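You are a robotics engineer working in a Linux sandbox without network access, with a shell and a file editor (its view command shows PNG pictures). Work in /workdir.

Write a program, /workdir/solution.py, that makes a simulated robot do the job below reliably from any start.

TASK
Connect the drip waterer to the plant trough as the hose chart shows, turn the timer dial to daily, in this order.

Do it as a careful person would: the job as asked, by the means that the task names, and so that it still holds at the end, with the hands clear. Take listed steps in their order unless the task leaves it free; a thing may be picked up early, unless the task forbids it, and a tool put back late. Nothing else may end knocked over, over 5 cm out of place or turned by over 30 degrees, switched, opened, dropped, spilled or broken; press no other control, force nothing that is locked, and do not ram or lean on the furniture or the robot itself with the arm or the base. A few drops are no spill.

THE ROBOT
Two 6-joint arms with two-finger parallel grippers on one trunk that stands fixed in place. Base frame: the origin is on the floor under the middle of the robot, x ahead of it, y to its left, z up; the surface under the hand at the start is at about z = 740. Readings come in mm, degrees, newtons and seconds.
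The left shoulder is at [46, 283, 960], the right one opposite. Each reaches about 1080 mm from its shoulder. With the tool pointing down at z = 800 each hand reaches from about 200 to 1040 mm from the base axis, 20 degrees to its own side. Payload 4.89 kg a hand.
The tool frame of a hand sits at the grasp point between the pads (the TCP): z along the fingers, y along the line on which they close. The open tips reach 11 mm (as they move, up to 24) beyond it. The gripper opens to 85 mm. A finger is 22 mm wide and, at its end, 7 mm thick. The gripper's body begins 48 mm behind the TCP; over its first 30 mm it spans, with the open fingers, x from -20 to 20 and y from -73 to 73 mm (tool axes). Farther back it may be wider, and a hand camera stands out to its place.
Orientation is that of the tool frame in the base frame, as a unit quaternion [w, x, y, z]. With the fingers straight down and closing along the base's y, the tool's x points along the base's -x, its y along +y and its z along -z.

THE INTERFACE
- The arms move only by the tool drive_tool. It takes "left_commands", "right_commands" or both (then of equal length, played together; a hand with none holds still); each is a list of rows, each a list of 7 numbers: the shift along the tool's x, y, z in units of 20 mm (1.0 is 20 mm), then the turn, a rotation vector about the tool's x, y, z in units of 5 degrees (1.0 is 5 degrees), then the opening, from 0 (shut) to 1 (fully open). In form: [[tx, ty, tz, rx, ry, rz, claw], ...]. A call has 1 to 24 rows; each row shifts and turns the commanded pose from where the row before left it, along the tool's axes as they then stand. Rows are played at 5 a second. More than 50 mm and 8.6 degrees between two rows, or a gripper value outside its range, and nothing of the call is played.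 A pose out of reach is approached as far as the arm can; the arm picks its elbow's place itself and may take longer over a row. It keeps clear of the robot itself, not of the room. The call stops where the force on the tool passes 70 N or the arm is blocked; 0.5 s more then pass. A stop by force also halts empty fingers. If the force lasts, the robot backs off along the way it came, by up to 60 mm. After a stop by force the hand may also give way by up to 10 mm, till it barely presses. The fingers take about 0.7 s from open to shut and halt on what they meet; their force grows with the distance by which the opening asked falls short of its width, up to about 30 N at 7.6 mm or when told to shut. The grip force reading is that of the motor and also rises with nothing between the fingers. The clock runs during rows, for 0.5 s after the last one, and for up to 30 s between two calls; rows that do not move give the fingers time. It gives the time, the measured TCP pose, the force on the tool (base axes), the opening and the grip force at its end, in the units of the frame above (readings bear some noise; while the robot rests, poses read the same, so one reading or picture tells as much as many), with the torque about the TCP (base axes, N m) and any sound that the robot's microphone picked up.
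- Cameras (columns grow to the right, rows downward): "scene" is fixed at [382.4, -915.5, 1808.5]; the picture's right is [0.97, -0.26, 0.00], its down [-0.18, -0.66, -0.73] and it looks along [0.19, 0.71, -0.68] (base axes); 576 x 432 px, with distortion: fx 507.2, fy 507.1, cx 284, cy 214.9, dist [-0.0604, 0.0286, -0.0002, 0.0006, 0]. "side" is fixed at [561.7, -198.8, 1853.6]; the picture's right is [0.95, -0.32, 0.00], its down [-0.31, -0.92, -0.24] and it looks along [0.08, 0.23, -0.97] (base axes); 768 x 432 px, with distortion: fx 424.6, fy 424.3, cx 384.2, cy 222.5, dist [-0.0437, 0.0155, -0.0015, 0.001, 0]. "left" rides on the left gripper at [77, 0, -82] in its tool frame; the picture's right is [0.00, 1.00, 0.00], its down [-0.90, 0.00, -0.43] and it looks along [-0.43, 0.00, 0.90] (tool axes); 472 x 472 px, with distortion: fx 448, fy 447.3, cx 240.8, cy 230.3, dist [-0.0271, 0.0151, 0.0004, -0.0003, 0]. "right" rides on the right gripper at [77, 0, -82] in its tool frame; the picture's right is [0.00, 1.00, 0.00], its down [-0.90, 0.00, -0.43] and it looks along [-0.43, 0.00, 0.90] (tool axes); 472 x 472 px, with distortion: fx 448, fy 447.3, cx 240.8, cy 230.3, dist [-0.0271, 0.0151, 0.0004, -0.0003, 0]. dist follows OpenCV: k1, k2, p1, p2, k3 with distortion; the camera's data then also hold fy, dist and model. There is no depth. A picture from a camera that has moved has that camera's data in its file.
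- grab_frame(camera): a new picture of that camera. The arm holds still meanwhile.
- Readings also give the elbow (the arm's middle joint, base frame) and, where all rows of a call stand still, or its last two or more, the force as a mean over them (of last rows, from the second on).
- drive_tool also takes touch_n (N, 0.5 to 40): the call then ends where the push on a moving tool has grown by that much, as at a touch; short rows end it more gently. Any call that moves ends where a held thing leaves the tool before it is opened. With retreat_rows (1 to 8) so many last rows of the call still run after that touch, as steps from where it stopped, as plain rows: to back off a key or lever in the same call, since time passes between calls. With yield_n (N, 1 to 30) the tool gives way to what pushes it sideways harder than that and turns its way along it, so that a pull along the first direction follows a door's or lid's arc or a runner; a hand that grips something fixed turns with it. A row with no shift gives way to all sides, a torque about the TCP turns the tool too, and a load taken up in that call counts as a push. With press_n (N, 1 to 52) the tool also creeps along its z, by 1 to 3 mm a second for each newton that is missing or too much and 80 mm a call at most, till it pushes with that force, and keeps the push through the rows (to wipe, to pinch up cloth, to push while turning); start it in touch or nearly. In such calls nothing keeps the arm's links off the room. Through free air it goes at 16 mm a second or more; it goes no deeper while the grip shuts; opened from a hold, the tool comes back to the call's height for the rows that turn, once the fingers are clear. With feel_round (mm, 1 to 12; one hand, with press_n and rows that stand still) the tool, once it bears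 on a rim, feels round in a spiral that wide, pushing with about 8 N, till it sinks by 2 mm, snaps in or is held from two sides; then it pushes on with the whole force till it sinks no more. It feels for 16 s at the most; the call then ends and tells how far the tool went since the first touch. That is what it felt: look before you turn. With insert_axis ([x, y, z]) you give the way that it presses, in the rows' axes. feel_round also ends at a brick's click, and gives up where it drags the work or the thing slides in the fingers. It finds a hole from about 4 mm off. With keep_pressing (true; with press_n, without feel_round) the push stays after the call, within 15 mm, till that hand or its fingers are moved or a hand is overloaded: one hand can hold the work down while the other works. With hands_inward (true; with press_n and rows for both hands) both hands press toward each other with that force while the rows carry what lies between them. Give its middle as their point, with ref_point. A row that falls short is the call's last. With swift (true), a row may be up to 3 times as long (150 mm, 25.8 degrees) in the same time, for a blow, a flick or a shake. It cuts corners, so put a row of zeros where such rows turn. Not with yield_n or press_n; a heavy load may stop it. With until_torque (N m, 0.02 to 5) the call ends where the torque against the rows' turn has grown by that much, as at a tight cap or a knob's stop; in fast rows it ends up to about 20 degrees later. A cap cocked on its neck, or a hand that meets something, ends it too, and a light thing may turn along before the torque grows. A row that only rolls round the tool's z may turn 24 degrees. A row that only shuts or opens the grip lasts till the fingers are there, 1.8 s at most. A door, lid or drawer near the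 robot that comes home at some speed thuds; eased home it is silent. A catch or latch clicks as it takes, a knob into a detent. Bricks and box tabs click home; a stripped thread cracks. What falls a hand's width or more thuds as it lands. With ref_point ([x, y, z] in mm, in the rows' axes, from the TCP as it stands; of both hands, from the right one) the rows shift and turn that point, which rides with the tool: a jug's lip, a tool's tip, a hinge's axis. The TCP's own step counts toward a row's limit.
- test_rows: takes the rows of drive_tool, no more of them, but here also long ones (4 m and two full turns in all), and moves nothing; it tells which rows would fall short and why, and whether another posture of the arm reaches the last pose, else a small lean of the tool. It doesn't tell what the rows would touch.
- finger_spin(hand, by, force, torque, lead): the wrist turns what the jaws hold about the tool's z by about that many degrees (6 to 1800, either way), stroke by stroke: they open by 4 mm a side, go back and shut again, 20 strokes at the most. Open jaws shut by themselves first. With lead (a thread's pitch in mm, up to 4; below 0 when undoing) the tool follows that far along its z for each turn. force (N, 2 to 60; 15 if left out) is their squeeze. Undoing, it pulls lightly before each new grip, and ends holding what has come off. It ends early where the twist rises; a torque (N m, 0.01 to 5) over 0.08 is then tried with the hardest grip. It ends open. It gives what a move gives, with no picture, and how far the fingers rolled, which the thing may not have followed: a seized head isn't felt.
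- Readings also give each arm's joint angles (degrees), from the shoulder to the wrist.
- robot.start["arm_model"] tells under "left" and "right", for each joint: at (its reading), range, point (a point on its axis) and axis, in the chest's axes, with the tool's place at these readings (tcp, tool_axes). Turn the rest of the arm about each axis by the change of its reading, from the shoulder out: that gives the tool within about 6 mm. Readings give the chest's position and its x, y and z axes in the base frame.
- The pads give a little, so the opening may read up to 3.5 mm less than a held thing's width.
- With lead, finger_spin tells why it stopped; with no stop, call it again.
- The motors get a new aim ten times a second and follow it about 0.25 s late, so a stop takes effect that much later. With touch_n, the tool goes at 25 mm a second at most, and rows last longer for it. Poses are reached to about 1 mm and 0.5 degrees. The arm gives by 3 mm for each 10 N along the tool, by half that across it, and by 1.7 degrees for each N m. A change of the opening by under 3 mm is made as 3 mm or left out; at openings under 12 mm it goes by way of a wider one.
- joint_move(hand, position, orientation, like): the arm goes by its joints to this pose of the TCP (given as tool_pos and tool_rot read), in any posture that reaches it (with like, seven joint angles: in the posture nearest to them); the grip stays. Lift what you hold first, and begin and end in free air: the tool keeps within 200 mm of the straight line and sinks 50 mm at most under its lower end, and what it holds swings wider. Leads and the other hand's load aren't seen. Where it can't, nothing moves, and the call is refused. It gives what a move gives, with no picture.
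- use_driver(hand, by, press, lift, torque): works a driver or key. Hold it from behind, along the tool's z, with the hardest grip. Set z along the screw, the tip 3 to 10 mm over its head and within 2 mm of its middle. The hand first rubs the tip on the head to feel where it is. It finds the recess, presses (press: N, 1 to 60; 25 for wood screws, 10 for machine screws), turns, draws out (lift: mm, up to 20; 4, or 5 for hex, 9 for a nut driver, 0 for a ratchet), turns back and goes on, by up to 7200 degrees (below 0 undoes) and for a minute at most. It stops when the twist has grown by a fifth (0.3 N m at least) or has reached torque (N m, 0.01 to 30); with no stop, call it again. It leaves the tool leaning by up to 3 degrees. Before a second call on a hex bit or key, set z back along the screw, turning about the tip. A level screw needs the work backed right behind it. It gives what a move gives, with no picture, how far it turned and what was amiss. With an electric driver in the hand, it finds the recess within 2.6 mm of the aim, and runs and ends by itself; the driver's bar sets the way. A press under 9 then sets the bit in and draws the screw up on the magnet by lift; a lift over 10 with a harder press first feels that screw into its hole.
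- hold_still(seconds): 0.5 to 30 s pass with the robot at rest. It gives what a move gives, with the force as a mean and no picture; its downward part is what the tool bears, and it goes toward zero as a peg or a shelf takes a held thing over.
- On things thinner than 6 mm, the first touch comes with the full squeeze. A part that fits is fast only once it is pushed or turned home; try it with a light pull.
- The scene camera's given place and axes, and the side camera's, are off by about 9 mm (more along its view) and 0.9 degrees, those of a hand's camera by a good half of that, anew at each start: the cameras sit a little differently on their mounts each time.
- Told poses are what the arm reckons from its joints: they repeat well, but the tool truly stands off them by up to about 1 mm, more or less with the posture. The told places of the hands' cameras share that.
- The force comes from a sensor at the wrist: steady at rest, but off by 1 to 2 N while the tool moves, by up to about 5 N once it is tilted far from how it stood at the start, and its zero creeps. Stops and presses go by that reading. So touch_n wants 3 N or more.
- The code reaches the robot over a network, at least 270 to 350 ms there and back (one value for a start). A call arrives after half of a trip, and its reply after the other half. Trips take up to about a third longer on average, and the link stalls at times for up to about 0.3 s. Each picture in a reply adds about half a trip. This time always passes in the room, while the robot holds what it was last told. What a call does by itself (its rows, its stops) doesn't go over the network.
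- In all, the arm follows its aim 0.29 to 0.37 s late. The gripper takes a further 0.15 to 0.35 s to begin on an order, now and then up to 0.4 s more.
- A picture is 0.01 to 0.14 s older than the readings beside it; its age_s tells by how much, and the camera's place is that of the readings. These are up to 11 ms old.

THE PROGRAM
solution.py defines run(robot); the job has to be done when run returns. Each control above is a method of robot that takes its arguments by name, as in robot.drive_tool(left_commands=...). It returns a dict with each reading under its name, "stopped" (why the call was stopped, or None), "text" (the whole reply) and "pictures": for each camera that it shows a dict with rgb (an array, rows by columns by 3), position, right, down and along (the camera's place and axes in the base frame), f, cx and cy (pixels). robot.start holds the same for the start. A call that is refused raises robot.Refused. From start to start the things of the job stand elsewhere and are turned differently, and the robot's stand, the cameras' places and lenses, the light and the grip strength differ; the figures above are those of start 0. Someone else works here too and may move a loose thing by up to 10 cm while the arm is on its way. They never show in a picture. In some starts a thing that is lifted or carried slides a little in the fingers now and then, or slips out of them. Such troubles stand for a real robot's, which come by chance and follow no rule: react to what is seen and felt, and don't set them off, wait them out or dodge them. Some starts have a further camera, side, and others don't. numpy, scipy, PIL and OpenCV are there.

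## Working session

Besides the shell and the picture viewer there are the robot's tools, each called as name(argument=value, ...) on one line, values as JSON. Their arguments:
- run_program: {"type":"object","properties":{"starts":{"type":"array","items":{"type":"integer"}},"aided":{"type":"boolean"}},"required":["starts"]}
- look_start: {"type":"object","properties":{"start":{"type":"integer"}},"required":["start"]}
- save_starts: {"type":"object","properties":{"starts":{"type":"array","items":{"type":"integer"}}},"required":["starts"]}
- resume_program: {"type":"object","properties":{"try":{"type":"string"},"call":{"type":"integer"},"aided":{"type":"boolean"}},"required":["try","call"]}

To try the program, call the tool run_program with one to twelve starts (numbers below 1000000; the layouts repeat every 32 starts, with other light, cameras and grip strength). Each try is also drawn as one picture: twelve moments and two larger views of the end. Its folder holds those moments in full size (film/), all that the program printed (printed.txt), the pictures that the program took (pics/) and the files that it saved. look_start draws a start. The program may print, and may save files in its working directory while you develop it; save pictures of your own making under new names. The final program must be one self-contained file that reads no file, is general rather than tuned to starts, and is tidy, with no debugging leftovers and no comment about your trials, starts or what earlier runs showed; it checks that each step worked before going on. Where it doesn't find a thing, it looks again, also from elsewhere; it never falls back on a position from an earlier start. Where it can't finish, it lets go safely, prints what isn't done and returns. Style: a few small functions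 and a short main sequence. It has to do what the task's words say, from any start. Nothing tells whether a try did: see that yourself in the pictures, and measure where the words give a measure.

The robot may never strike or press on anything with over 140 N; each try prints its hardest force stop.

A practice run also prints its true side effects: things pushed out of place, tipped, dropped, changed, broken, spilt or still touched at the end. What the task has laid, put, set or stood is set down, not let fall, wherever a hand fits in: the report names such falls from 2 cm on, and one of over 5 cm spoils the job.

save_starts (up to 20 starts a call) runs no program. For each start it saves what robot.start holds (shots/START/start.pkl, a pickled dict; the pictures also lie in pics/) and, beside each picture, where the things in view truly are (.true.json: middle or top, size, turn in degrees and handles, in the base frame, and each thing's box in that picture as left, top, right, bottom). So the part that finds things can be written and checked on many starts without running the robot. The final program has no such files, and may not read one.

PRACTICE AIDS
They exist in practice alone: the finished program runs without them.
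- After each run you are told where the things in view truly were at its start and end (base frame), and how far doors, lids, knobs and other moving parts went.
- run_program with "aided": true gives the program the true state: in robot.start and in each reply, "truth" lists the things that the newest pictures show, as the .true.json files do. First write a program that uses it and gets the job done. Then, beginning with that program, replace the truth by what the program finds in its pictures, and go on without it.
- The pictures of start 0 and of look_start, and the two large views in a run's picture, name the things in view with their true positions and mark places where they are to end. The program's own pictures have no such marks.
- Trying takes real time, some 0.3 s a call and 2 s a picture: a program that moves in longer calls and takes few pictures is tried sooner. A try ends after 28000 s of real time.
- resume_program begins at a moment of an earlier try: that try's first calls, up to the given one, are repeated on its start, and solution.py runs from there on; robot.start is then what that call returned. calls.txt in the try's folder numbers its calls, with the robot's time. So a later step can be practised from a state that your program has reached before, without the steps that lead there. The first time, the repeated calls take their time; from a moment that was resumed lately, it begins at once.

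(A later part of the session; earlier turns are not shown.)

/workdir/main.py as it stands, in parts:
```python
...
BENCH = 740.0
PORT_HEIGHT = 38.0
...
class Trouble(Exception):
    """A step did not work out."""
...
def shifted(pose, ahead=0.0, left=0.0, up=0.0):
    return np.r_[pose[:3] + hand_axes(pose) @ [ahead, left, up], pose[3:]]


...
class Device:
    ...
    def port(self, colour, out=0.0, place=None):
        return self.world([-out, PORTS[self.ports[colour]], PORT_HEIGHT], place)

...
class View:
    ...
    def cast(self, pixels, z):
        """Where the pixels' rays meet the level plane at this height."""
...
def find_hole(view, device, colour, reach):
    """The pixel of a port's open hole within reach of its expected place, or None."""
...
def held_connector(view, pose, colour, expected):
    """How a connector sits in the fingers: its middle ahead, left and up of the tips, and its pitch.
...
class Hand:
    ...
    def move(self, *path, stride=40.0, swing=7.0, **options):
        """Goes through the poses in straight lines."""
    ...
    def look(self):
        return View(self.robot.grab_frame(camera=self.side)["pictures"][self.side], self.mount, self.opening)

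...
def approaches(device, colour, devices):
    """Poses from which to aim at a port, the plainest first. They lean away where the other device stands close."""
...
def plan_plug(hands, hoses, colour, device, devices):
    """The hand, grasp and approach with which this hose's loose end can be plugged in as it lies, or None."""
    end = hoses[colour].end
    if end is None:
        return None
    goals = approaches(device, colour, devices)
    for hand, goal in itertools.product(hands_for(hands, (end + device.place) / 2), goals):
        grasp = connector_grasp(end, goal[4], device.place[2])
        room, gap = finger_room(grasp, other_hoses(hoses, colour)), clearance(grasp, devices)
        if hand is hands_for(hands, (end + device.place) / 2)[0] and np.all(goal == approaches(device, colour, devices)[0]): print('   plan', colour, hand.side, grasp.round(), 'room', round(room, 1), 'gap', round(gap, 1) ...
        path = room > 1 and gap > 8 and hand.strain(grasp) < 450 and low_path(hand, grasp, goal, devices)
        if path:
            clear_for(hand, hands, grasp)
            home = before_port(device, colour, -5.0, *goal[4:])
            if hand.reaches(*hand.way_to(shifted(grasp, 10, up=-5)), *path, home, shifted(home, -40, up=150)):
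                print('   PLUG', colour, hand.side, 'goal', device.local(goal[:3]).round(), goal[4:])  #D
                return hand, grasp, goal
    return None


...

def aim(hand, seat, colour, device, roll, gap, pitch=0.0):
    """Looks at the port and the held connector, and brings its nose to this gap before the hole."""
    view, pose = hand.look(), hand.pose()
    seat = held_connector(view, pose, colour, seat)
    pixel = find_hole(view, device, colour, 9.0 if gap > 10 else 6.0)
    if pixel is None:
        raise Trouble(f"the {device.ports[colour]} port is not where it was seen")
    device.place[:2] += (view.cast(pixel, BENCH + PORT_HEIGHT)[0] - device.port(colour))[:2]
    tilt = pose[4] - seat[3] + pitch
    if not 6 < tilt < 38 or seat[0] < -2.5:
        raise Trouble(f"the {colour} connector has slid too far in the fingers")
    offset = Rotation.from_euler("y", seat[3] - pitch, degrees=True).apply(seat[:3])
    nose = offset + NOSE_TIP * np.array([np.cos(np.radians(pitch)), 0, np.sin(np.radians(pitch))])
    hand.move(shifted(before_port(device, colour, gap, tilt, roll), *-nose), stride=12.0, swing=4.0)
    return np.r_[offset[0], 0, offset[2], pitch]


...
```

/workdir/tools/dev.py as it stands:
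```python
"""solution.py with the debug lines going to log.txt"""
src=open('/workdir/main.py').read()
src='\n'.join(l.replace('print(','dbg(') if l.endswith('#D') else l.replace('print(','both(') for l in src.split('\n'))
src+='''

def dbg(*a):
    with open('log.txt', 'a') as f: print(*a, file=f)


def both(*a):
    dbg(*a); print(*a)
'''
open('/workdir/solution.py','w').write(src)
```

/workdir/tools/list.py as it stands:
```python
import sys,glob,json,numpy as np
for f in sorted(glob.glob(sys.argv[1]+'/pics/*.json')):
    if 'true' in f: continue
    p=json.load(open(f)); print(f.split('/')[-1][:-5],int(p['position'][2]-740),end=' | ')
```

View /workdir/view/a.png

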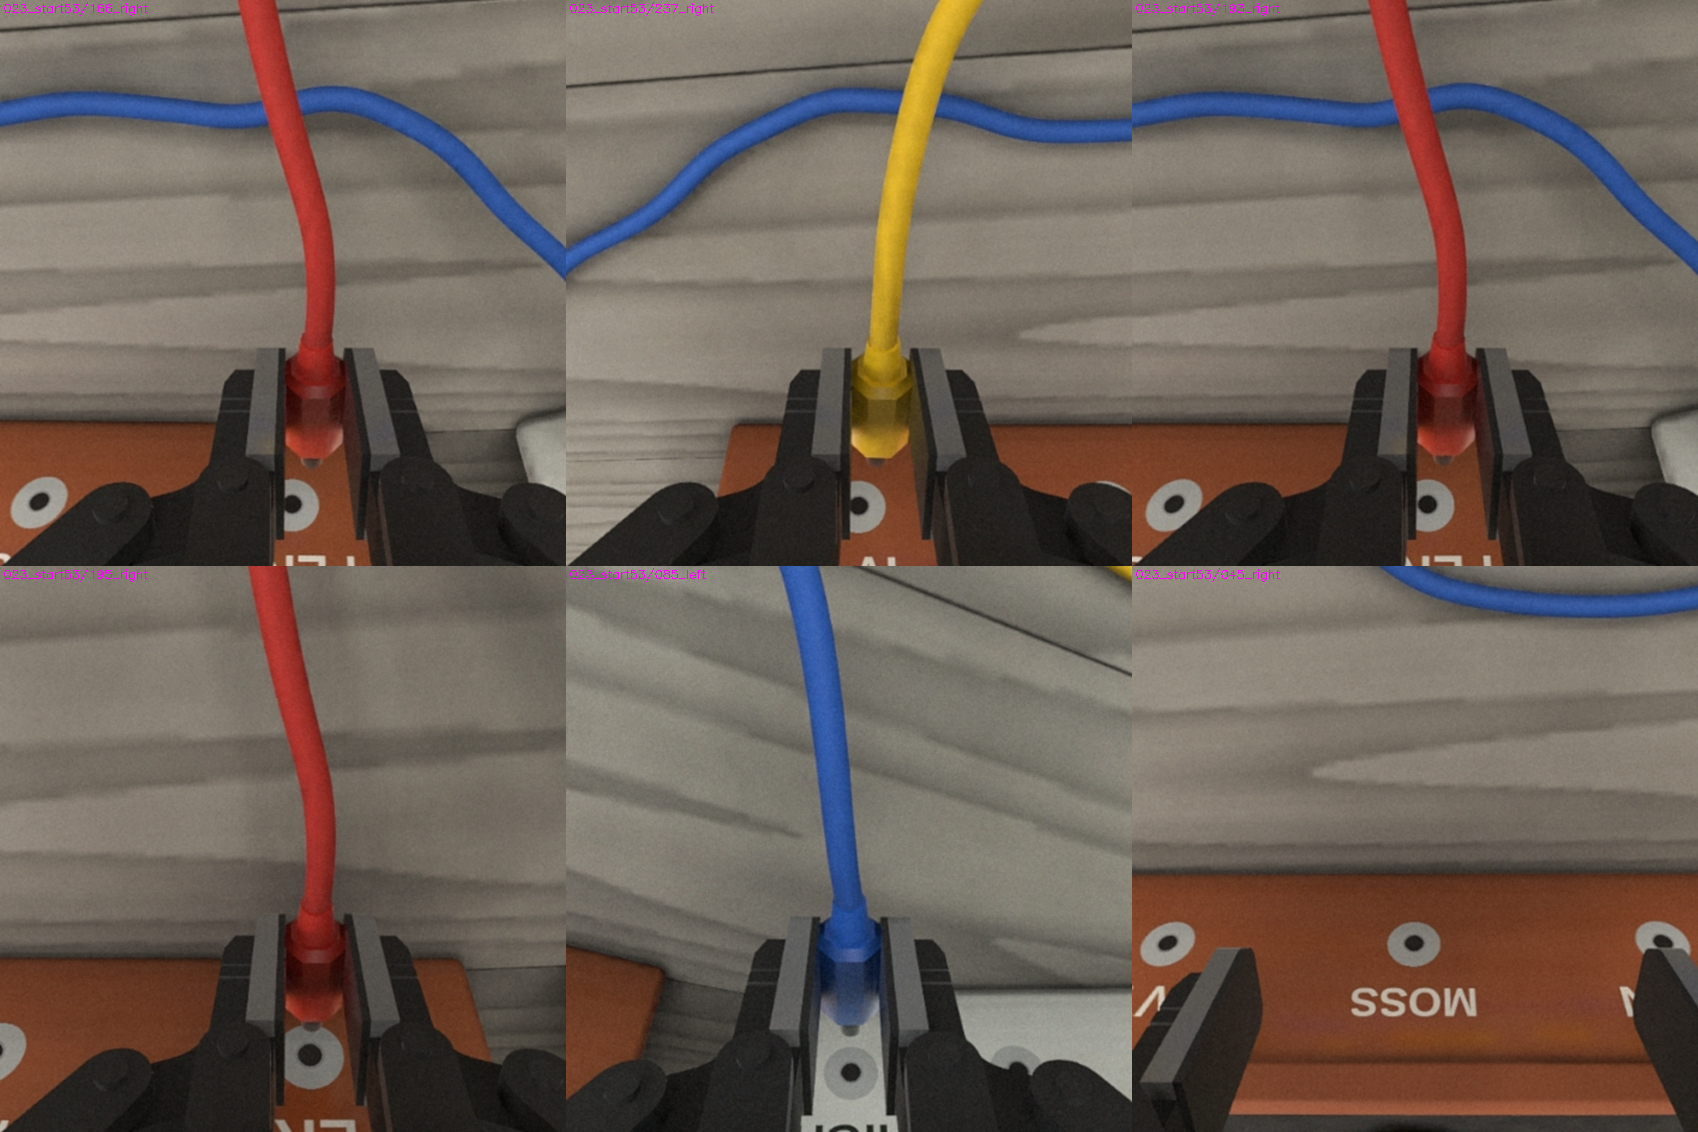

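```bash
cd /workdir && for s in 96 61 73; do echo "== $s"; grep -E "SURVEY|PLUG|SHIFT|PUSH|Trying|While|order|test|pinch|stop" runs/023_start$s/log.txt | cut -c1-210; done
```

```text
== 96
SURVEY waterer set() 63.0
   order {'blue': 21, 'red': 53, 'yellow': 53}
   SHIFT blue left [613. 144. 745. -45.  25.   0.] 76 45   [533. 147. 745. -90.  25.   0.] end [604. 221.  97.] 
   pinch: touched -1.5
SURVEY waterer set() 107.5
   order {'blue': 47, 'red': 52, 'yellow': 67}
   SHIFT blue left [536. 127. 740. -84.   0.   0.] 100 0  bundled [ 584.  125.  740. -114.    0.    0.] end [525. 226.  94.] 
   pinch: touched -1.7
SURVEY waterer set() 152.6
   order {'blue': 17, 'yellow': 44, 'red': 73}
   SHIFT blue left [595. 158. 740.  62.   0.   0.] 64 0  bundled [529. 100. 740.  77.   0.   0.] end [616. 219.  69.] 
   pinch: touched -1.7
SURVEY waterer set() 195.3
   order {'yellow': 33, 'blue': 45, 'red': 73}
   PLUG yellow left goal [-90.  62.  51.] [15.  0.]
   pinch: touched 0.1
   PUSH yellow waterer 0 19 tilt [14.6  0.3] went 15.0 snap [15.  -0.3  0.3] [-16.3   0.4   1.9]
SURVEY waterer {'yellow'} 242.1
   order {'blue': 52, 'red': 73}
   SHIFT blue left [511.  99. 740.  84.   0.   0.] 76 0  bundled [557.  37. 740.  54.   0.   0.] end [515. 175.  85.] 
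   pinch: touched -1.7
       272.2 left [510.7  98.9 741.3  83.8  -0.    0.2] [ 0.8  0.8 -0.6] ["stopped in row 2 (left hand): the force on the tool changed by as much as was asked; the commanded pose now lies on the row's line, as 
Trying again: stopped in row 2 (left hand): the force on the tool changed by as much as was asked; the commanded pose now lies on the row's line, as far along as the tool got.
SURVEY waterer {'yellow'} 277.7
   order {'blue': 49, 'red': 74}
   SHIFT blue left [516. 123. 740.  80.   0.   0.] 52 0  bundled [562.  82. 740.  50.   0.   0.] end [521. 175.  82.] 
   pinch: touched -1.7
       309.0 left [514.9 122.  740.9  80.3  -0.2  -0. ] [ 1.6  0.  -1.4] ["stopped in row 2 (left hand): the force on the tool changed by as much as was asked; the commanded pose now lies on the row's line, as 
Trying again: stopped in row 2 (left hand): the force on the tool changed by as much as was asked; the commanded pose now lies on the row's line, as far along as the tool got.
SURVEY waterer {'yellow'} 314.5
   order {'blue': 49, 'red': 60}
Trying again: the blue hose can't be taken anywhere.
SURVEY waterer {'yellow'} 322.7
   order {'red': 60, 'blue': 49}
   PLUG red left goal [-90.   0.  51.] [15.  0.]
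   pinch: touched -0.0
   PUSH red waterer 0 19 tilt [15.6 -0.2] went 15.3 snap [15.3  0.1 -0.2] [-15.1   0.9   0.9]
SURVEY waterer {'yellow', 'red'} 368.5
   order {'blue': 54}
   SHIFT blue left [514. 177. 740. 111.   0.   0.] 0 25   [482. 178. 740.  86.   0.   0.] end [514. 177.  86.] 
   pinch: touched -0.9
SURVEY waterer {'yellow', 'red'} 406.9
   order {'blue': 100}
   PLUG blue left goal [-90. -62.  51.] [15.  0.]
   pinch: touched 0.1
   PUSH blue waterer 0 19 tilt [14.5  0.2] went 16.4 snap [16.4  0.3 -0.2] [-14.    1.8   2.1]
SURVEY waterer {'yellow', 'blue', 'red'} 457.3
SURVEY trough set() 460.4
   order {'red': -143, 'yellow': -119, 'blue': -79}
   PLUG red right goal [-90.  95.  51.] [15. -0.]
   pinch: touched 0.2
   PUSH red trough 0 19 tilt [14.4  0.2] went 15.7 snap [15.7  0.1 -0.1] [-14.3  -3.7   2.1]
SURVEY trough {'red'} 521.6
   order {'yellow': -127, 'blue': -86}
   PLUG yellow right goal [-90. -95.  51.] [15. -0.]
   pinch: touched 0.3
   PUSH yellow trough 0 19 tilt [14.7  0. ] went 15.6 snap [15.6  0.4 -0.2] [-13.9  -2.1   2.2]
SURVEY trough {'yellow', 'red'} 567.5
   order {'blue': -69}
   SHIFT blue right [ 644. -310.  740.  -69.    0.    0.] 0 0   [ 548. -306.  740.  -69.    0.    0.] end [ 644. -310.  -69.] 
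   pinch: touched 0.4
SURVEY trough {'yellow', 'red'} 606.7
   order {'blue': -89}
   PLUG blue right goal [-90.  -0.  51.] [15. -0.]
   pinch: touched 0.3
   PUSH blue trough 0 19 tilt [13.7  0.3] went 17.1 snap [17.1  0.4 -0.5] [-11.5  -1.4   1.2]
SURVEY trough {'yellow', 'blue', 'red'} 658.7
SURVEY waterer {'yellow', 'blue', 'red'} 661.8
== 61
SURVEY waterer set() 58.7
   order {'blue': -500, 'yellow': 89, 'red': 300}
   SHIFT blue left [ 446. -107.  745.   64.   25.    0.] 0 -25   [ 415. -100.  745.   59.   25.    0.] end [ 446. -107.   89.] 
   pinch: touched -1.3
SURVEY waterer set() 121.0
   order {'blue': -500, 'yellow': 89, 'red': 300}
   PLUG blue right goal [-58. -62.  38.] [ 25. -42.]
   pinch: touched -0.3
   PUSH blue waterer 0 19 tilt [ 23.9 -41.8] went 17.1 snap [17.1 -0.  -0. ] [-11.4  -6.4  -0.3]
SURVEY waterer {'blue'} 185.7
   order {'yellow': 89, 'red': 300}
   PLUG yellow left goal [-90.  62.  51.] [15.  0.]
   pinch: touched -0.3
   PUSH yellow waterer 0 19 tilt [14.7  0.1] went 15.2 snap [15.2 -0.2  0.4] [-13.2  -8.4   0. ]
SURVEY waterer {'blue', 'yellow'} 258.5
   order {'red': -279}
   PLUG red left goal [-90.  -0.  51.] [15.  0.]
   pinch: touched -0.2
   PUSH red waterer 0 19 tilt [14.1  0.1] went 15.7 snap [15.7  0.   0.4] [-8.7 -6.   1.5]
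SURVEY waterer {'red', 'blue', 'yellow'} 343.5
SURVEY trough set() 347.2
   order {'yellow': -150, 'red': -136, 'blue': -73}
   SHIFT yellow right [ 245. -623.  740.   62.    0.    0.] 0 0   [ 276. -630.  740.   77.    0.    0.] end [ 245. -623. -118.] 
   pinch: touched -0.2
SURVEY trough set() 399.8
   order {'yellow': -138, 'red': -130, 'blue': -73}
   PLUG yellow right goal [-58. -95.  38.] [15. -0.]
   pinch: touched 11.3
Trying again: the fingers came down on something.
SURVEY trough set() 427.9
   order {'yellow': -138, 'red': -130, 'blue': -73}
   PLUG yellow right goal [-58. -95.  38.] [15. -0.]
   pinch: touched 13.8
Trying again: the fingers came down on something.
SURVEY trough set() 456.0
   order {'yellow': -138, 'red': -130, 'blue': -73}
   SHIFT yellow right [ 275. -632.  740.   46.    0.    0.] 0 -25   [ 369. -653.  740.   71.    0.    0.] end [ 275. -632. -109.] 
   pinch: touched -1.3
SURVEY trough set() 506.6
   order {'red': -130, 'blue': -75, 'yellow': -66}
   PLUG red right goal [-58.  95.  38.] [15. -0.]
   pinch: touched -0.3
   PUSH red trough 0 19 tilt [14.1  0.1] went 15.7 snap [15.7 -0.3  0.2] [-12.8  -0.8   2.5]
SURVEY trough {'red'} 571.6
   order {'blue': -75, 'yellow': -68}
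   PLUG blue right goal [-58.   0.  38.] [15. -0.]
   pinch: touched -0.1
   PUSH blue trough 0 19 tilt [14.5 -0.2] went 16.0 snap [16.   0.1  0.5] [-13.9  -1.3   2.4]
SURVEY trough {'red', 'blue'} 633.6
   order {'yellow': -221}
   SHIFT yellow right [ 250. -598.  745.   99.   25.    0.] 0 0   [ 344. -620.  745.   99.   25.    0.] end [ 250. -598.  -81.] 
Trying again: the right hand fell short.
SURVEY trough {'red', 'blue'} 657.3
   order {'yellow': -221}
   SHIFT yellow right [ 251. -599.  745.   99.   25.    0.] 0 0   [ 344. -620.  745.   99.   25.    0.] end [ 251. -599.  -81.] 
Trying again: the right hand fell short.
SURVEY trough {'red', 'blue'} 683.2
   order {'yellow': -221}
   SHIFT yellow right [ 250. -599.  745.   75.   25.    0.] 0 -25   [ 344. -620.  745.  100.   25.    0.] end [ 250. -599.  -80.] 
   pinch: touched -1.1
SURVEY trough {'red', 'blue'} 730.5
   order {'yellow': -143}
   PLUG yellow right goal [-58. -95.  38.] [15. -0.]
   pinch: touched -0.3
   PUSH yellow trough 0 19 tilt [17.6 -0.2] went 17.1 snap [17.1  0.3 -0.6] [-12.9   2.4   2. ]
SURVEY trough {'red', 'blue', 'yellow'} 779.7
SURVEY waterer {'red', 'blue', 'yellow'} 783.0
== 73
SURVEY waterer set() 66.4
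   order {'red': 126, 'blue': 151, 'yellow': 162}
   test left [651. 104. 928.  51.  15.   0.] row 3: joint 6 at its end 
   test left [651. 104. 928.  51.  15.   0.] row 3: joint 6 at its end 
   test left [651. 104. 928.  51.  25.   0.] row 3: joint 6 at its end 
   test left [651. 104. 928.  51.  25.   0.] row 3: joint 6 at its end 
   test left [610. 136. 919.  51.  15. -20.] row 3: joint 6 at its end 
   test left [610. 136. 919.  51.  15. -20.] row 3: joint 6 at its end 
   test left [610. 136. 919.  51.  25. -20.] row 3: joint 6 at its end 
   test left [610. 136. 919.  51.  25. -20.] row 3: joint 6 at its end 
   PLUG red right goal [-90.  -0.  51.] [15.  0.]
   pinch: touched -0.2
   PUSH red waterer 0 19 tilt [13.3  0.5] went 14.8 snap [14.8 -1.1  0.1] [-1.3 -1.6 -0.5]
SURVEY waterer {'red'} 136.2
   order {'blue': 151, 'yellow': 163}
   PLUG blue left goal [-90. -62.  51.] [15.  0.]
   pinch: touched 0.1
   PUSH blue waterer 0 19 tilt [15.1  0. ] went 15.4 snap [15.4  0.3  0.1] [-9.1 -9.4  0.4]
SURVEY waterer {'blue', 'red'} 202.7
   order {'yellow': 163}
   PLUG yellow left goal [-90.  62.  51.] [15.  0.]
   pinch: touched 0.1
   PUSH yellow waterer 0 19 tilt [15.1  0.3] went 16.1 snap [16.1  0.3  0.3] [-8.1 -9.5  0.9]
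SURVEY waterer {'yellow', 'blue', 'red'} 252.5
SURVEY trough set() 255.7
   order {'yellow': -108, 'red': -86, 'blue': -51}
   SHIFT yellow right [ 807. -244.  740.  118.    0.    0.] 0 0   [ 781. -263.  740.  133.    0.    0.] end [ 807. -244.  -62.] 
   pinch: touched -0.1
SURVEY trough set() 301.3
   order {'yellow': -137, 'red': -95, 'blue': -52}
   PLUG yellow right goal [-90. -95.  51.] [15. -0.]
   pinch: touched -0.3
   PUSH yellow trough 0 19 tilt [13.7 -0.1] went 15.4 snap [15.4 -0.9  0.1] [-12.2  -6.9   1.8]
SURVEY trough {'yellow'} 355.5
   order {'red': -79, 'blue': -60}
   test right [ 888. -324.  895.  154.   25.    0.] row 4: joint 3 at its end 
   test right [ 888. -324.  890.  -26.    0.    0.] row 3: joint 3 at its end 
   test right [ 888. -324.  890.  154.    0.    0.] row 3: joint 3 at its end 
   test right [ 888. -324.  895.  154.   25.    0.] row 3: joint 3 at its end 
   test right [ 826. -324.  895.  156.   25.    0.] row 3: joint 3 at its end 
   SHIFT red right [ 905. -259.  740.   21.    0.    0.] 40 45   [ 815. -325.  740.  -24.    0.    0.] end [ 940. -278.  -26.] 
   pinch: touched -1.7
SURVEY trough {'yellow'} 400.6
   order {'red': -181, 'blue': -65}
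   PLUG red right goal [-90.  95.  51.] [15. -0.]
   pinch: touched -0.4
   PUSH red trough 0 19 tilt [15.1 -0.1] went 14.9 snap [14.9 -0.1  0.6] [-2.5 -0.7 -0.1]
SURVEY trough {'yellow', 'red'} 461.7
   order {'blue': -62}
   SHIFT blue right [ 825. -189.  745.  -18.   25.    0.] 136 0   [ 710. -275.  745.  -48.   25.    0.] end [ 954. -234.  -14.] 
   pinch: touched -0.1
SURVEY trough {'yellow', 'red'} 508.3
   order {'blue': -131}
   SHIFT blue right [ 775. -232.  740.   20.    0.    0.] 76 0   [ 723. -270.  740.  -10.    0.    0.] end [ 845. -204.   24.] 
   pinch: touched 0.1
SURVEY trough {'yellow', 'red'} 548.6
   order {'blue': -191}
   PLUG blue right goal [-90.  -0.  51.] [15. -0.]
   pinch: touched -0.2
   PUSH blue trough 0 19 tilt [14.7 -0.1] went 16.1 snap [16.1 -0.   0.2] [-12.4  -8.4   2.1]
SURVEY trough {'yellow', 'blue', 'red'} 596.2
SURVEY waterer {'yellow', 'blue', 'red'} 599.3
```

```bash
cd /workdir && cat runs/02[123]_*/log.txt | grep -E "^   hole" | awk '{print $3}' | sort -n | awk '{a[int($1*20)/20]++} END{for(k in a) print k, a[k]}' | sort -n; grep -h CALIB runs/02[123]_*/log.txt | cut -c1-140
```

```text
0.45 2
0.5 1
0.55 9
0.6 4
0.65 6
0.7 6
0.75 1
0.8 4
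0.85 3
0.9 19
0.95 743
CALIB left [   0.65    3.84   -0.1     0.08   -0.03    0.27  581.64 -209.47    4.47] was [ 582.  -208.3    4.9] 12 rms 0.09
CALIB right [  -1.43   -0.58   -2.16    0.19   -0.38   -0.15  584.79 -496.15   -5.41] was [ 583.9 -495.9   -5.3] 12 rms 0.14
CALIB left [ -1.54  -2.15   6.87   0.12   0.32   0.06 609.79 290.53  47.09] was [606.7 293.7  46.9] 12 rms 0.06
CALIB right [ -1.07  -2.78  -3.22  -0.05  -0.07  -0.19 827.23 111.23  51.66] was [820.7 113.6  51. ] 12 rms 0.155
CALIB left [  6.19  -1.12  10.9    0.49  -0.24   0.09 661.42 134.41  66.51] was [663.7 127.   66.4] 12 rms 0.07
CALIB right [ -3.92   3.41  -0.98  -0.05  -0.27  -0.41 867.96 -39.38  36.17] was [863.2 -38.8  36.6] 11 rms 0.075
CALIB left [  3.35  -2.95  -0.22   0.07   0.01   0.22 663.96 134.94  51.33] was [667.1 134.3  51. ] 12 rms 0.145
CALIB right [  -2.18    6.05   -2.9     0.33    0.05    0.15  838.99 -105.88   37.08] was [ 829.1 -106.9   36.8] 11 rms 0.315
CALIB left [ -4.37   0.61  -1.9    0.06  -0.58  -0.21 696.57 224.61  -0.36] was [696.7 225.8  -0.1] 12 rms 0.07
CALIB right [  4.83   1.92   0.22   0.5    0.03   0.12 648.33 -64.12  -5.47] was [641.5 -66.7  -5.5] 11 rms 0.095
CALIB left [ -0.29  -1.62 -15.28   0.36   0.01  -0.03 631.8  187.67  41.49] was [623.1 186.7  41.4] 11 rms 0.12
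CALIB right [  5.6    1.07   3.01  -0.62  -0.03  -0.26 817.45 -20.63  28.92] was [824.9 -22.2  29.3] 11 rms 0.105
CALIB left [  2.31   4.21   2.38  -0.16   0.19   0.05 597.42 146.33  45.1 ] was [595.2 144.6  45. ] 12 rms 0.1
CALIB right [  2.18   4.15   5.21   0.01  -0.02  -0.24 802.29 -72.43  41.67] was [799.4 -77.2  41.9] 10 rms 0.085
CALIB left [  0.64   3.76   3.72   0.03  -0.46   0.33 668.21 145.83  53.48] was [667.8 140.   53.1] 12 rms 0.075
CALIB right [ -0.49  -4.78  12.2    0.12  -0.43   0.25 879.34 -37.61  28.53] was [887.6 -38.7  28.4] 11 rms 0.155
CALIB left [ -1.93   0.68   5.93  -0.29   0.42   0.1  653.69 194.99  48.67] was [649.3 198.5  48.5] 12 rms 0.095
CALIB right [ -0.64  -5.41  -2.77  -0.29  -0.59   0.19 876.75   7.67  39.02] was [883.9  13.2  38.9] 12 rms 0.1
CALIB left [  2.39   3.2    2.74  -0.44   0.31  -0.6  607.03 156.71  68.41] was [605.5 156.9  69.1] 12 rms 0.165
CALIB right [ -0.15   4.38   0.64  -0.15   0.05   0.07 796.24 -41.55  32.23] was [792.2 -42.5  32.2] 11 rms 0.155
CALIB left [  5.35  -0.13   4.15   0.07   0.1   -0.08 666.67 176.97   1.49] was [665.6 173.1   1.6] 12 rms 0.085
CALIB right [  -1.81    0.77   -6.22    0.2    -0.13    0.24  655.61 -113.23    4.51] was [ 653.4 -112.8    4.3] 12 rms 0.15
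CALIB left [  1.47   0.67   3.81  -0.11   0.05   0.17 572.75 258.75  63.31] was [571.9 258.4  63.1] 12 rms 0.1
CALIB right [  7.06  -4.23  -7.21   0.29   0.04   0.06 762.95  50.4   48.66] was [766.1  47.7  48.7] 12 rms 0.115
CALIB left [  -0.52    2.04   -2.68    0.16   -0.05   -0.    587.67 -234.04   28.65] was [ 584.7 -234.6   29.3] 6 rms 0.05
CALIB right [  -1.67    2.16   -1.26    0.14   -0.75   -0.32  521.93 -504.26    4.46] was [ 518.3 -507.1    4.6] 12 rms 0.19
CALIB left [  1.47   1.85   9.43   0.05   0.5   -0.26 607.61 239.98  46.5 ] was [602.5 240.   46.7] 12 rms 0.1
CALIB right [ -1.91   2.35   4.77  -0.06  -0.49   0.38 794.09  16.87  49.13] was [794.5  13.9  48.9] 11 rms 0.11
CALIB left [  0.73  -0.5   -0.2    0.06  -0.13   0.33 621.52 179.22  -1.57] was [621.5 177.7  -1.8] 12 rms 0.08
CALIB right [ -2.39  -2.79   9.14  -0.02  -0.05   0.26 599.91 -95.29  -1.34] was [600.7 -92.4  -1.5] 11 rms 0.075
CALIB left [  0.21  -2.93   0.55   0.59  -0.38   0.09 627.01 177.06  65.02] was [628.  175.7  64.9] 12 rms 0.085
CALIB right [ -4.84  -0.87  -4.36   0.07   0.33  -0.08 840.65  -4.12  41.27] was [834.4   1.8  41.3] 11 rms 0.11
CALIB left [ -4.2    2.77   7.38   0.08  -0.19   0.19 603.9  174.03  43.82] was [598.5 172.1  43.6] 12 rms 0.1
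CALIB right [ -3.57   2.95   0.76   0.57  -0.29   0.15 844.43  -1.73  40.84] was [837.6  -6.5  40.6] 11 rms 0.23
CALIB left [ -2.38  -1.18  -3.48  -0.62  -0.37   0.52 603.54 162.05  60.36] was [606.9 165.1  60. ] 12 rms 0.115
CALIB right [ -2.07  -0.05   4.18  -0.32  -0.01  -0.45 799.08 -55.49  42.61] was [797.5 -52.2  43. ] 12 rms 0.125
CALIB left [   1.46   -5.33    4.94   -0.24   -0.22   -0.18  534.21 -175.05   31.41] was [ 527.6 -170.6   30.9] 9 rms 0.085
CALIB right [  -1.69    4.      4.03    0.18    0.2     0.17  473.36 -444.48   -3.49] was [ 468.  -439.1   -3.8] 11 rms 0.185
CALIB left [  7.72  -0.5    2.38  -0.3   -0.22   0.14 643.98 194.76  55.44] was [652.1 191.4  55.3] 12 rms 0.09
CALIB right [  3.48  -4.32  -4.75   0.12   0.23   0.49 851.87   7.73  44.73] was [854.2   9.   44. ] 12 rms 0.095
CALIB left [  5.61  -1.63 -11.79   0.17  -0.08   0.06 664.66 134.78  51.36] was [670.2 132.4  51.2] 12 rms 0.205
CALIB right [   1.26    6.25   -6.69    0.24    0.15   -0.13  840.17 -104.09   37.38] was [ 836.7 -113.8   37.6] 11 rms 0.325
CALIB left [  1.08  -1.4    7.87   0.23  -0.06   0.37 667.35 176.05   1.23] was [665.6 175.    0.8] 12 rms 0.07
CALIB right [  -7.33    0.64   -0.98    0.06    0.07    0.13  656.05 -112.92    4.32] was [ 654.6 -104.3    4.1] 11 rms 0.105
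```

```bash
cd /workdir && grep -n -B8 -A3 "touched 11.3" runs/023_start61/log.txt | cut -c1-220; grep -n -B6 -A2 "fell short" runs/023_start61/log.txt | cut -c1-260 | head -40; python3 tools/list.py runs/023_start61; grep -n -E " 4[012][0-9]\.[0-9]| 6[45][0-9]\.[0-9]" runs/023_start61/calls.txt | cut -c1-200 | head -40
```

```text
123-   connector [ 456.5 -728.3  -59. ] 1.0 0.0
124-   connector [ 456.4 -728.2  -58.6] 1.0 0.94
125-   order {'yellow': -138, 'red': -130, 'blue': -73}
126-   plan yellow right [ 277. -629.  743. -109.   15.    0.] room 26.5 gap 108.0
127-   PLUG yellow right goal [-58. -95.  38.] [15. -0.]
128-   connector [ 275.4 -630.9 -108.9] 0.99 0.96
129-   close look [-0.1  1.2  0.   0.2  0.   0. ] room 26.1
130-       424.2 right [ 276.1 -627.3  754.1 -108.7   14.9    0.1] [-0.1 -0.7  0.4] ["right hand out of reach, approached as far as the arm can: row 3 (row 3: the arm would meet the robot's body; short by 3.0 mm and 0.0 
131:   pinch: touched 11.3
132-Trying again: the fingers came down on something.
133-SURVEY trough set() 427.9
134-   locate trough [ 473.1 -443.3   -3.7    1.6] moved [-0.2 -0.  -0.1] 1.0 475
210-   connector [ 250.5 -598.4  -80.8] 1.0 0.96
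211-   order {'yellow': -221}
212-   plan yellow right [ 250. -595.  743.  -81.   15.    0.] room 100.0 gap 145.6
213-   SHIFT yellow right [ 250. -598.  745.   99.   25.    0.] 0 0   [ 344. -620.  745.   99.   25.    0.] end [ 250. -598.  -81.] 
214-   close hose [0.4 0.7 0.  0.  0.  0. ] 1.0 100.0 138.2
215-       653.9 right [ 251.5 -598.6  811.9   98.8   24.9    0.4] [ 1.1 -0.1  0.2] ['right hand out of reach, approached as far as the arm can: row 1 (row 1: joint 6 at its end (1 is at the shoulder); short by 8.0 mm and 1.0 degrees)
216:Trying again: the right hand fell short.
217-SURVEY trough {'red', 'blue'} 657.3
218-   locate trough [ 473.3 -443.5   -3.7    2. ] moved [-0.  -0.2  0.1] 1.0 432
--
223-   connector [ 340.1 -227.    49.1] 0.96 0.0
224-   order {'yellow': -221}
225-   plan yellow right [ 250. -595.  743.  -81.   15.    0.] room 100.0 gap 145.6
226-   SHIFT yellow right [ 251. -599.  745.   99.   25.    0.] 0 0   [ 344. -620.  745.   99.   25.    0.] end [ 251. -599.  -81.] 
227-   close hose [0.3 0.6 0.  0.  0.  0. ] 0.0 100.0 138.2
228-       679.7 right [ 251.3 -598.3  797.8   99.4   25.     0.3] [1.2 0.1 0.9] ['right hand out of reach, approached as far as the arm can: row 2 (row 2: joint 6 at its end (1 is at the shoulder); short by 8.0 mm and 1.0 degrees)
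229:Trying again: the right hand fell short.
230-SURVEY trough {'red', 'blue'} 683.2
231-   locate trough [ 473.2 -443.5   -3.7    1.7] moved [-0.   0.1 -0. ] 1.0 442
000_left 557 | 000_right 492 | 000_scene 1009 | 000_side 1192 | 006_right 459 | 010_right 458 | 015_left 355 | 018_left 268 | 022_left 267 | 027_right 357 | 031_right 266 | 035_right 265 | 040_right 152 | 045_left 459 | 051_right 458 | 059_left 143 | 074_left 459 | 079_right 456 | 085_right 140 | 094_right 83 | 096_right 85 | 106_left 461 | 111_right 459 | 117_left 160 | 125_left 133 | 128_left 116 | 136_left 459 | 140_right 455 | 147_left 460 | 153_left 160 | 163_left 133 | 165_left 118 | 173_left 460 | 177_right 458 | 180_right 458 | 186_right 180 | 198_right 458 | 201_right 458 | 206_right 157 | 214_right 458 | 217_right 458 | 221_right 158 | 229_right 458 | 232_right 459 | 237_right 180 | 249_right 458 | 252_right 458 | 256_right 158 | 265_right 118 | 267_right 118 | 275_right 458 | 278_right 458 | 282_right 158 | 291_right 118 | 293_right 117 | 301_right 459 | 305_right 141 | 312_right 459 | 316_right 142 | 322_right 459 | 327_right 142 | 339_right 459 | 343_right 157 | 350_right 118 | 352_right 109 | 360_right 458 | 364_left 459 | 368_right 396 | 379_right 398 | 160:160 400.1 s test_rows
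161:161 405.1 s drive_tool
162:162 405.5 s grab_frame
163:163 406.1 s test_rows
164:164 410.2 s drive_tool
165:165 410.6 s grab_frame
166:166 411.4 s test_rows
167:167 414.6 s drive_tool
168:168 420.1 s drive_tool
169:169 420.4 s grab_frame
170:170 422.6 s drive_tool
171:171 424.2 s drive_tool
172:172 425.5 s drive_tool
173:173 427.9 s drive_tool
174:174 428.3 s test_rows
257:257 641.1 s test_rows
258:258 646.8 s drive_tool
259:259 652.1 s drive_tool
260:260 652.5 s grab_frame
261:261 653.9 s drive_tool
262:262 655.2 s drive_tool
263:263 657.3 s drive_tool
264:264 657.6 s test_rows
```

```bash
cd /workdir && for f in runs/02[123]_*/log.txt; do grep -E "^   hole" $f | awk -v f=$f '$3<0.9{print f, $0}'; done | grep -v start53; cat runs/023_start73/printed.txt | tail -30 | cut -c1-300
```

```text
runs/022_start38/log.txt    hole FERN 0.5 0.46 [-6.4 -1.2]
runs/022_start38/log.txt    hole FERN 0.86 0.21 [-2.8  0. ]
runs/022_start38/log.txt    hole MOSS 0.83 0.21 [-2.4  0. ]
runs/022_start41/log.txt    hole IVY 0.71 0.22 [ 0.4 -3.6]
runs/022_start41/log.txt    hole FERN 0.65 0.0 [18.8  1.2]
runs/022_start42/log.txt    hole IVY 0.47 0.5 [5.2 4. ]
runs/022_start43/log.txt    hole HIGH 0.69 0.22 [2.4 1.2]
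runs/022_start46/log.txt    hole IVY 0.48 0.42 [6.8 0.4]
runs/022_start54/log.txt    hole IVY 0.71 0.36 [-1.2 -2. ]
runs/022_start54/log.txt    hole FERN 0.64 0.52 [-1.2 -2. ]
runs/022_start54/log.txt    hole MOSS 0.87 0.26 [0.  0.4]
runs/022_start64/log.txt    hole FERN 0.87 0.19 [-2.4 -1.6]
runs/023_start40/log.txt    hole IVY 0.84 0.22 [ 2.8 -0.4]
runs/023_start50/log.txt    hole FERN 0.8 0.23 [3.6 0. ]
runs/023_start56/log.txt    hole IVY 0.72 0.35 [ 3.6 -0.4]
runs/023_start61/log.txt    hole IVY 0.81 0.22 [-2.8 -1.2]
runs/023_start73/log.txt    hole LOW 0.78 0.19 [-2.8 -2.8]
runs/023_start73/log.txt    hole IVY 0.58 0.42 [15.2 -8.4]
runs/023_start73/log.txt    hole FERN 0.71 0.24 [ 0. -4.]
runs/023_start96/log.txt    hole FERN 0.63 0.22 [-1.6 -0.4]
Done: the three hoses are connected and the timer is at daily.
```

```bash
cd /workdir && cp main.py tools/main_v5.py && python3 - <<'EOF'
s=open('main.py').read()
old='''def aim(hand, seat, colour, device, roll, gap, pitch=0.0):
    """Looks at the port and the held connector, and brings its nose to this gap before the hole."""
    view, pose = hand.look(), hand.pose()
    seat = held_connector(view, pose, colour, seat)
    pixel = find_hole(view, device, colour, 9.0 if gap > 10 else 6.0)
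    if pixel is None:
        raise Trouble(f"the {device.ports[colour]} port is not where it was seen")
    device.place[:2] += (view.cast(pixel, BENCH + PORT_HEIGHT)[0] - device.port(colour))[:2]
    tilt'''
new='''def sight_port(hand, colour, device, reach):
    """A picture of the port between the fingers, from a little aside if one of them hides it.

    The device's place is corrected by it."""
    pose = hand.pose()
    for left in np.copysign(6.0, hand.mount[0]) * np.array([0, 1, -1]):
        if left:
            hand.move(shifted(pose, left=left), stride=4.0, touch_n=7)
        view = hand.look()
        pixel = find_hole(view, device, colour, reach)
        if pixel is not None:
            device.place[:2] += (view.cast(pixel, BENCH + PORT_HEIGHT)[0] - device.port(colour))[:2]
            return view
    raise Trouble(f"the {device.ports[colour]} port is not where it was seen")


def aim(hand, seat, colour, device, roll, gap, pitch=0.0):
    """Looks at the port and the held connector, and brings its nose to this gap before the hole."""
    view = sight_port(hand, colour, device, 12.0 if gap > 10 else 6.0)
    pose = hand.pose()
    seat = held_connector(view, pose, colour, seat)
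    tilt'''
assert old in s
s=s.replace(old,new)
old='''    goals = approaches(device, colour, devices)
    for hand, goal in'''
new='''    goals = np.roll(approaches(device, colour, devices), -device.misses[colour], axis=0)
    for hand, goal in'''
assert old in s
s=s.replace(old,new)
open('main.py','w').write(s)
EOF
python3 tools/dev.py && python3 -m py_compile solution.py && echo ok
```

```text
ok
```

```bash
cd /workdir && sed -i 's/view = sight_port(hand, colour, device, 12.0 if gap > 10 else 6.0)/view = sight_port(hand, colour, device, 9.0 if gap > 10 else 6.0)/' main.py && python3 tools/dev.py && python3 -m py_compile solution.py
```

```text
(no output)
```

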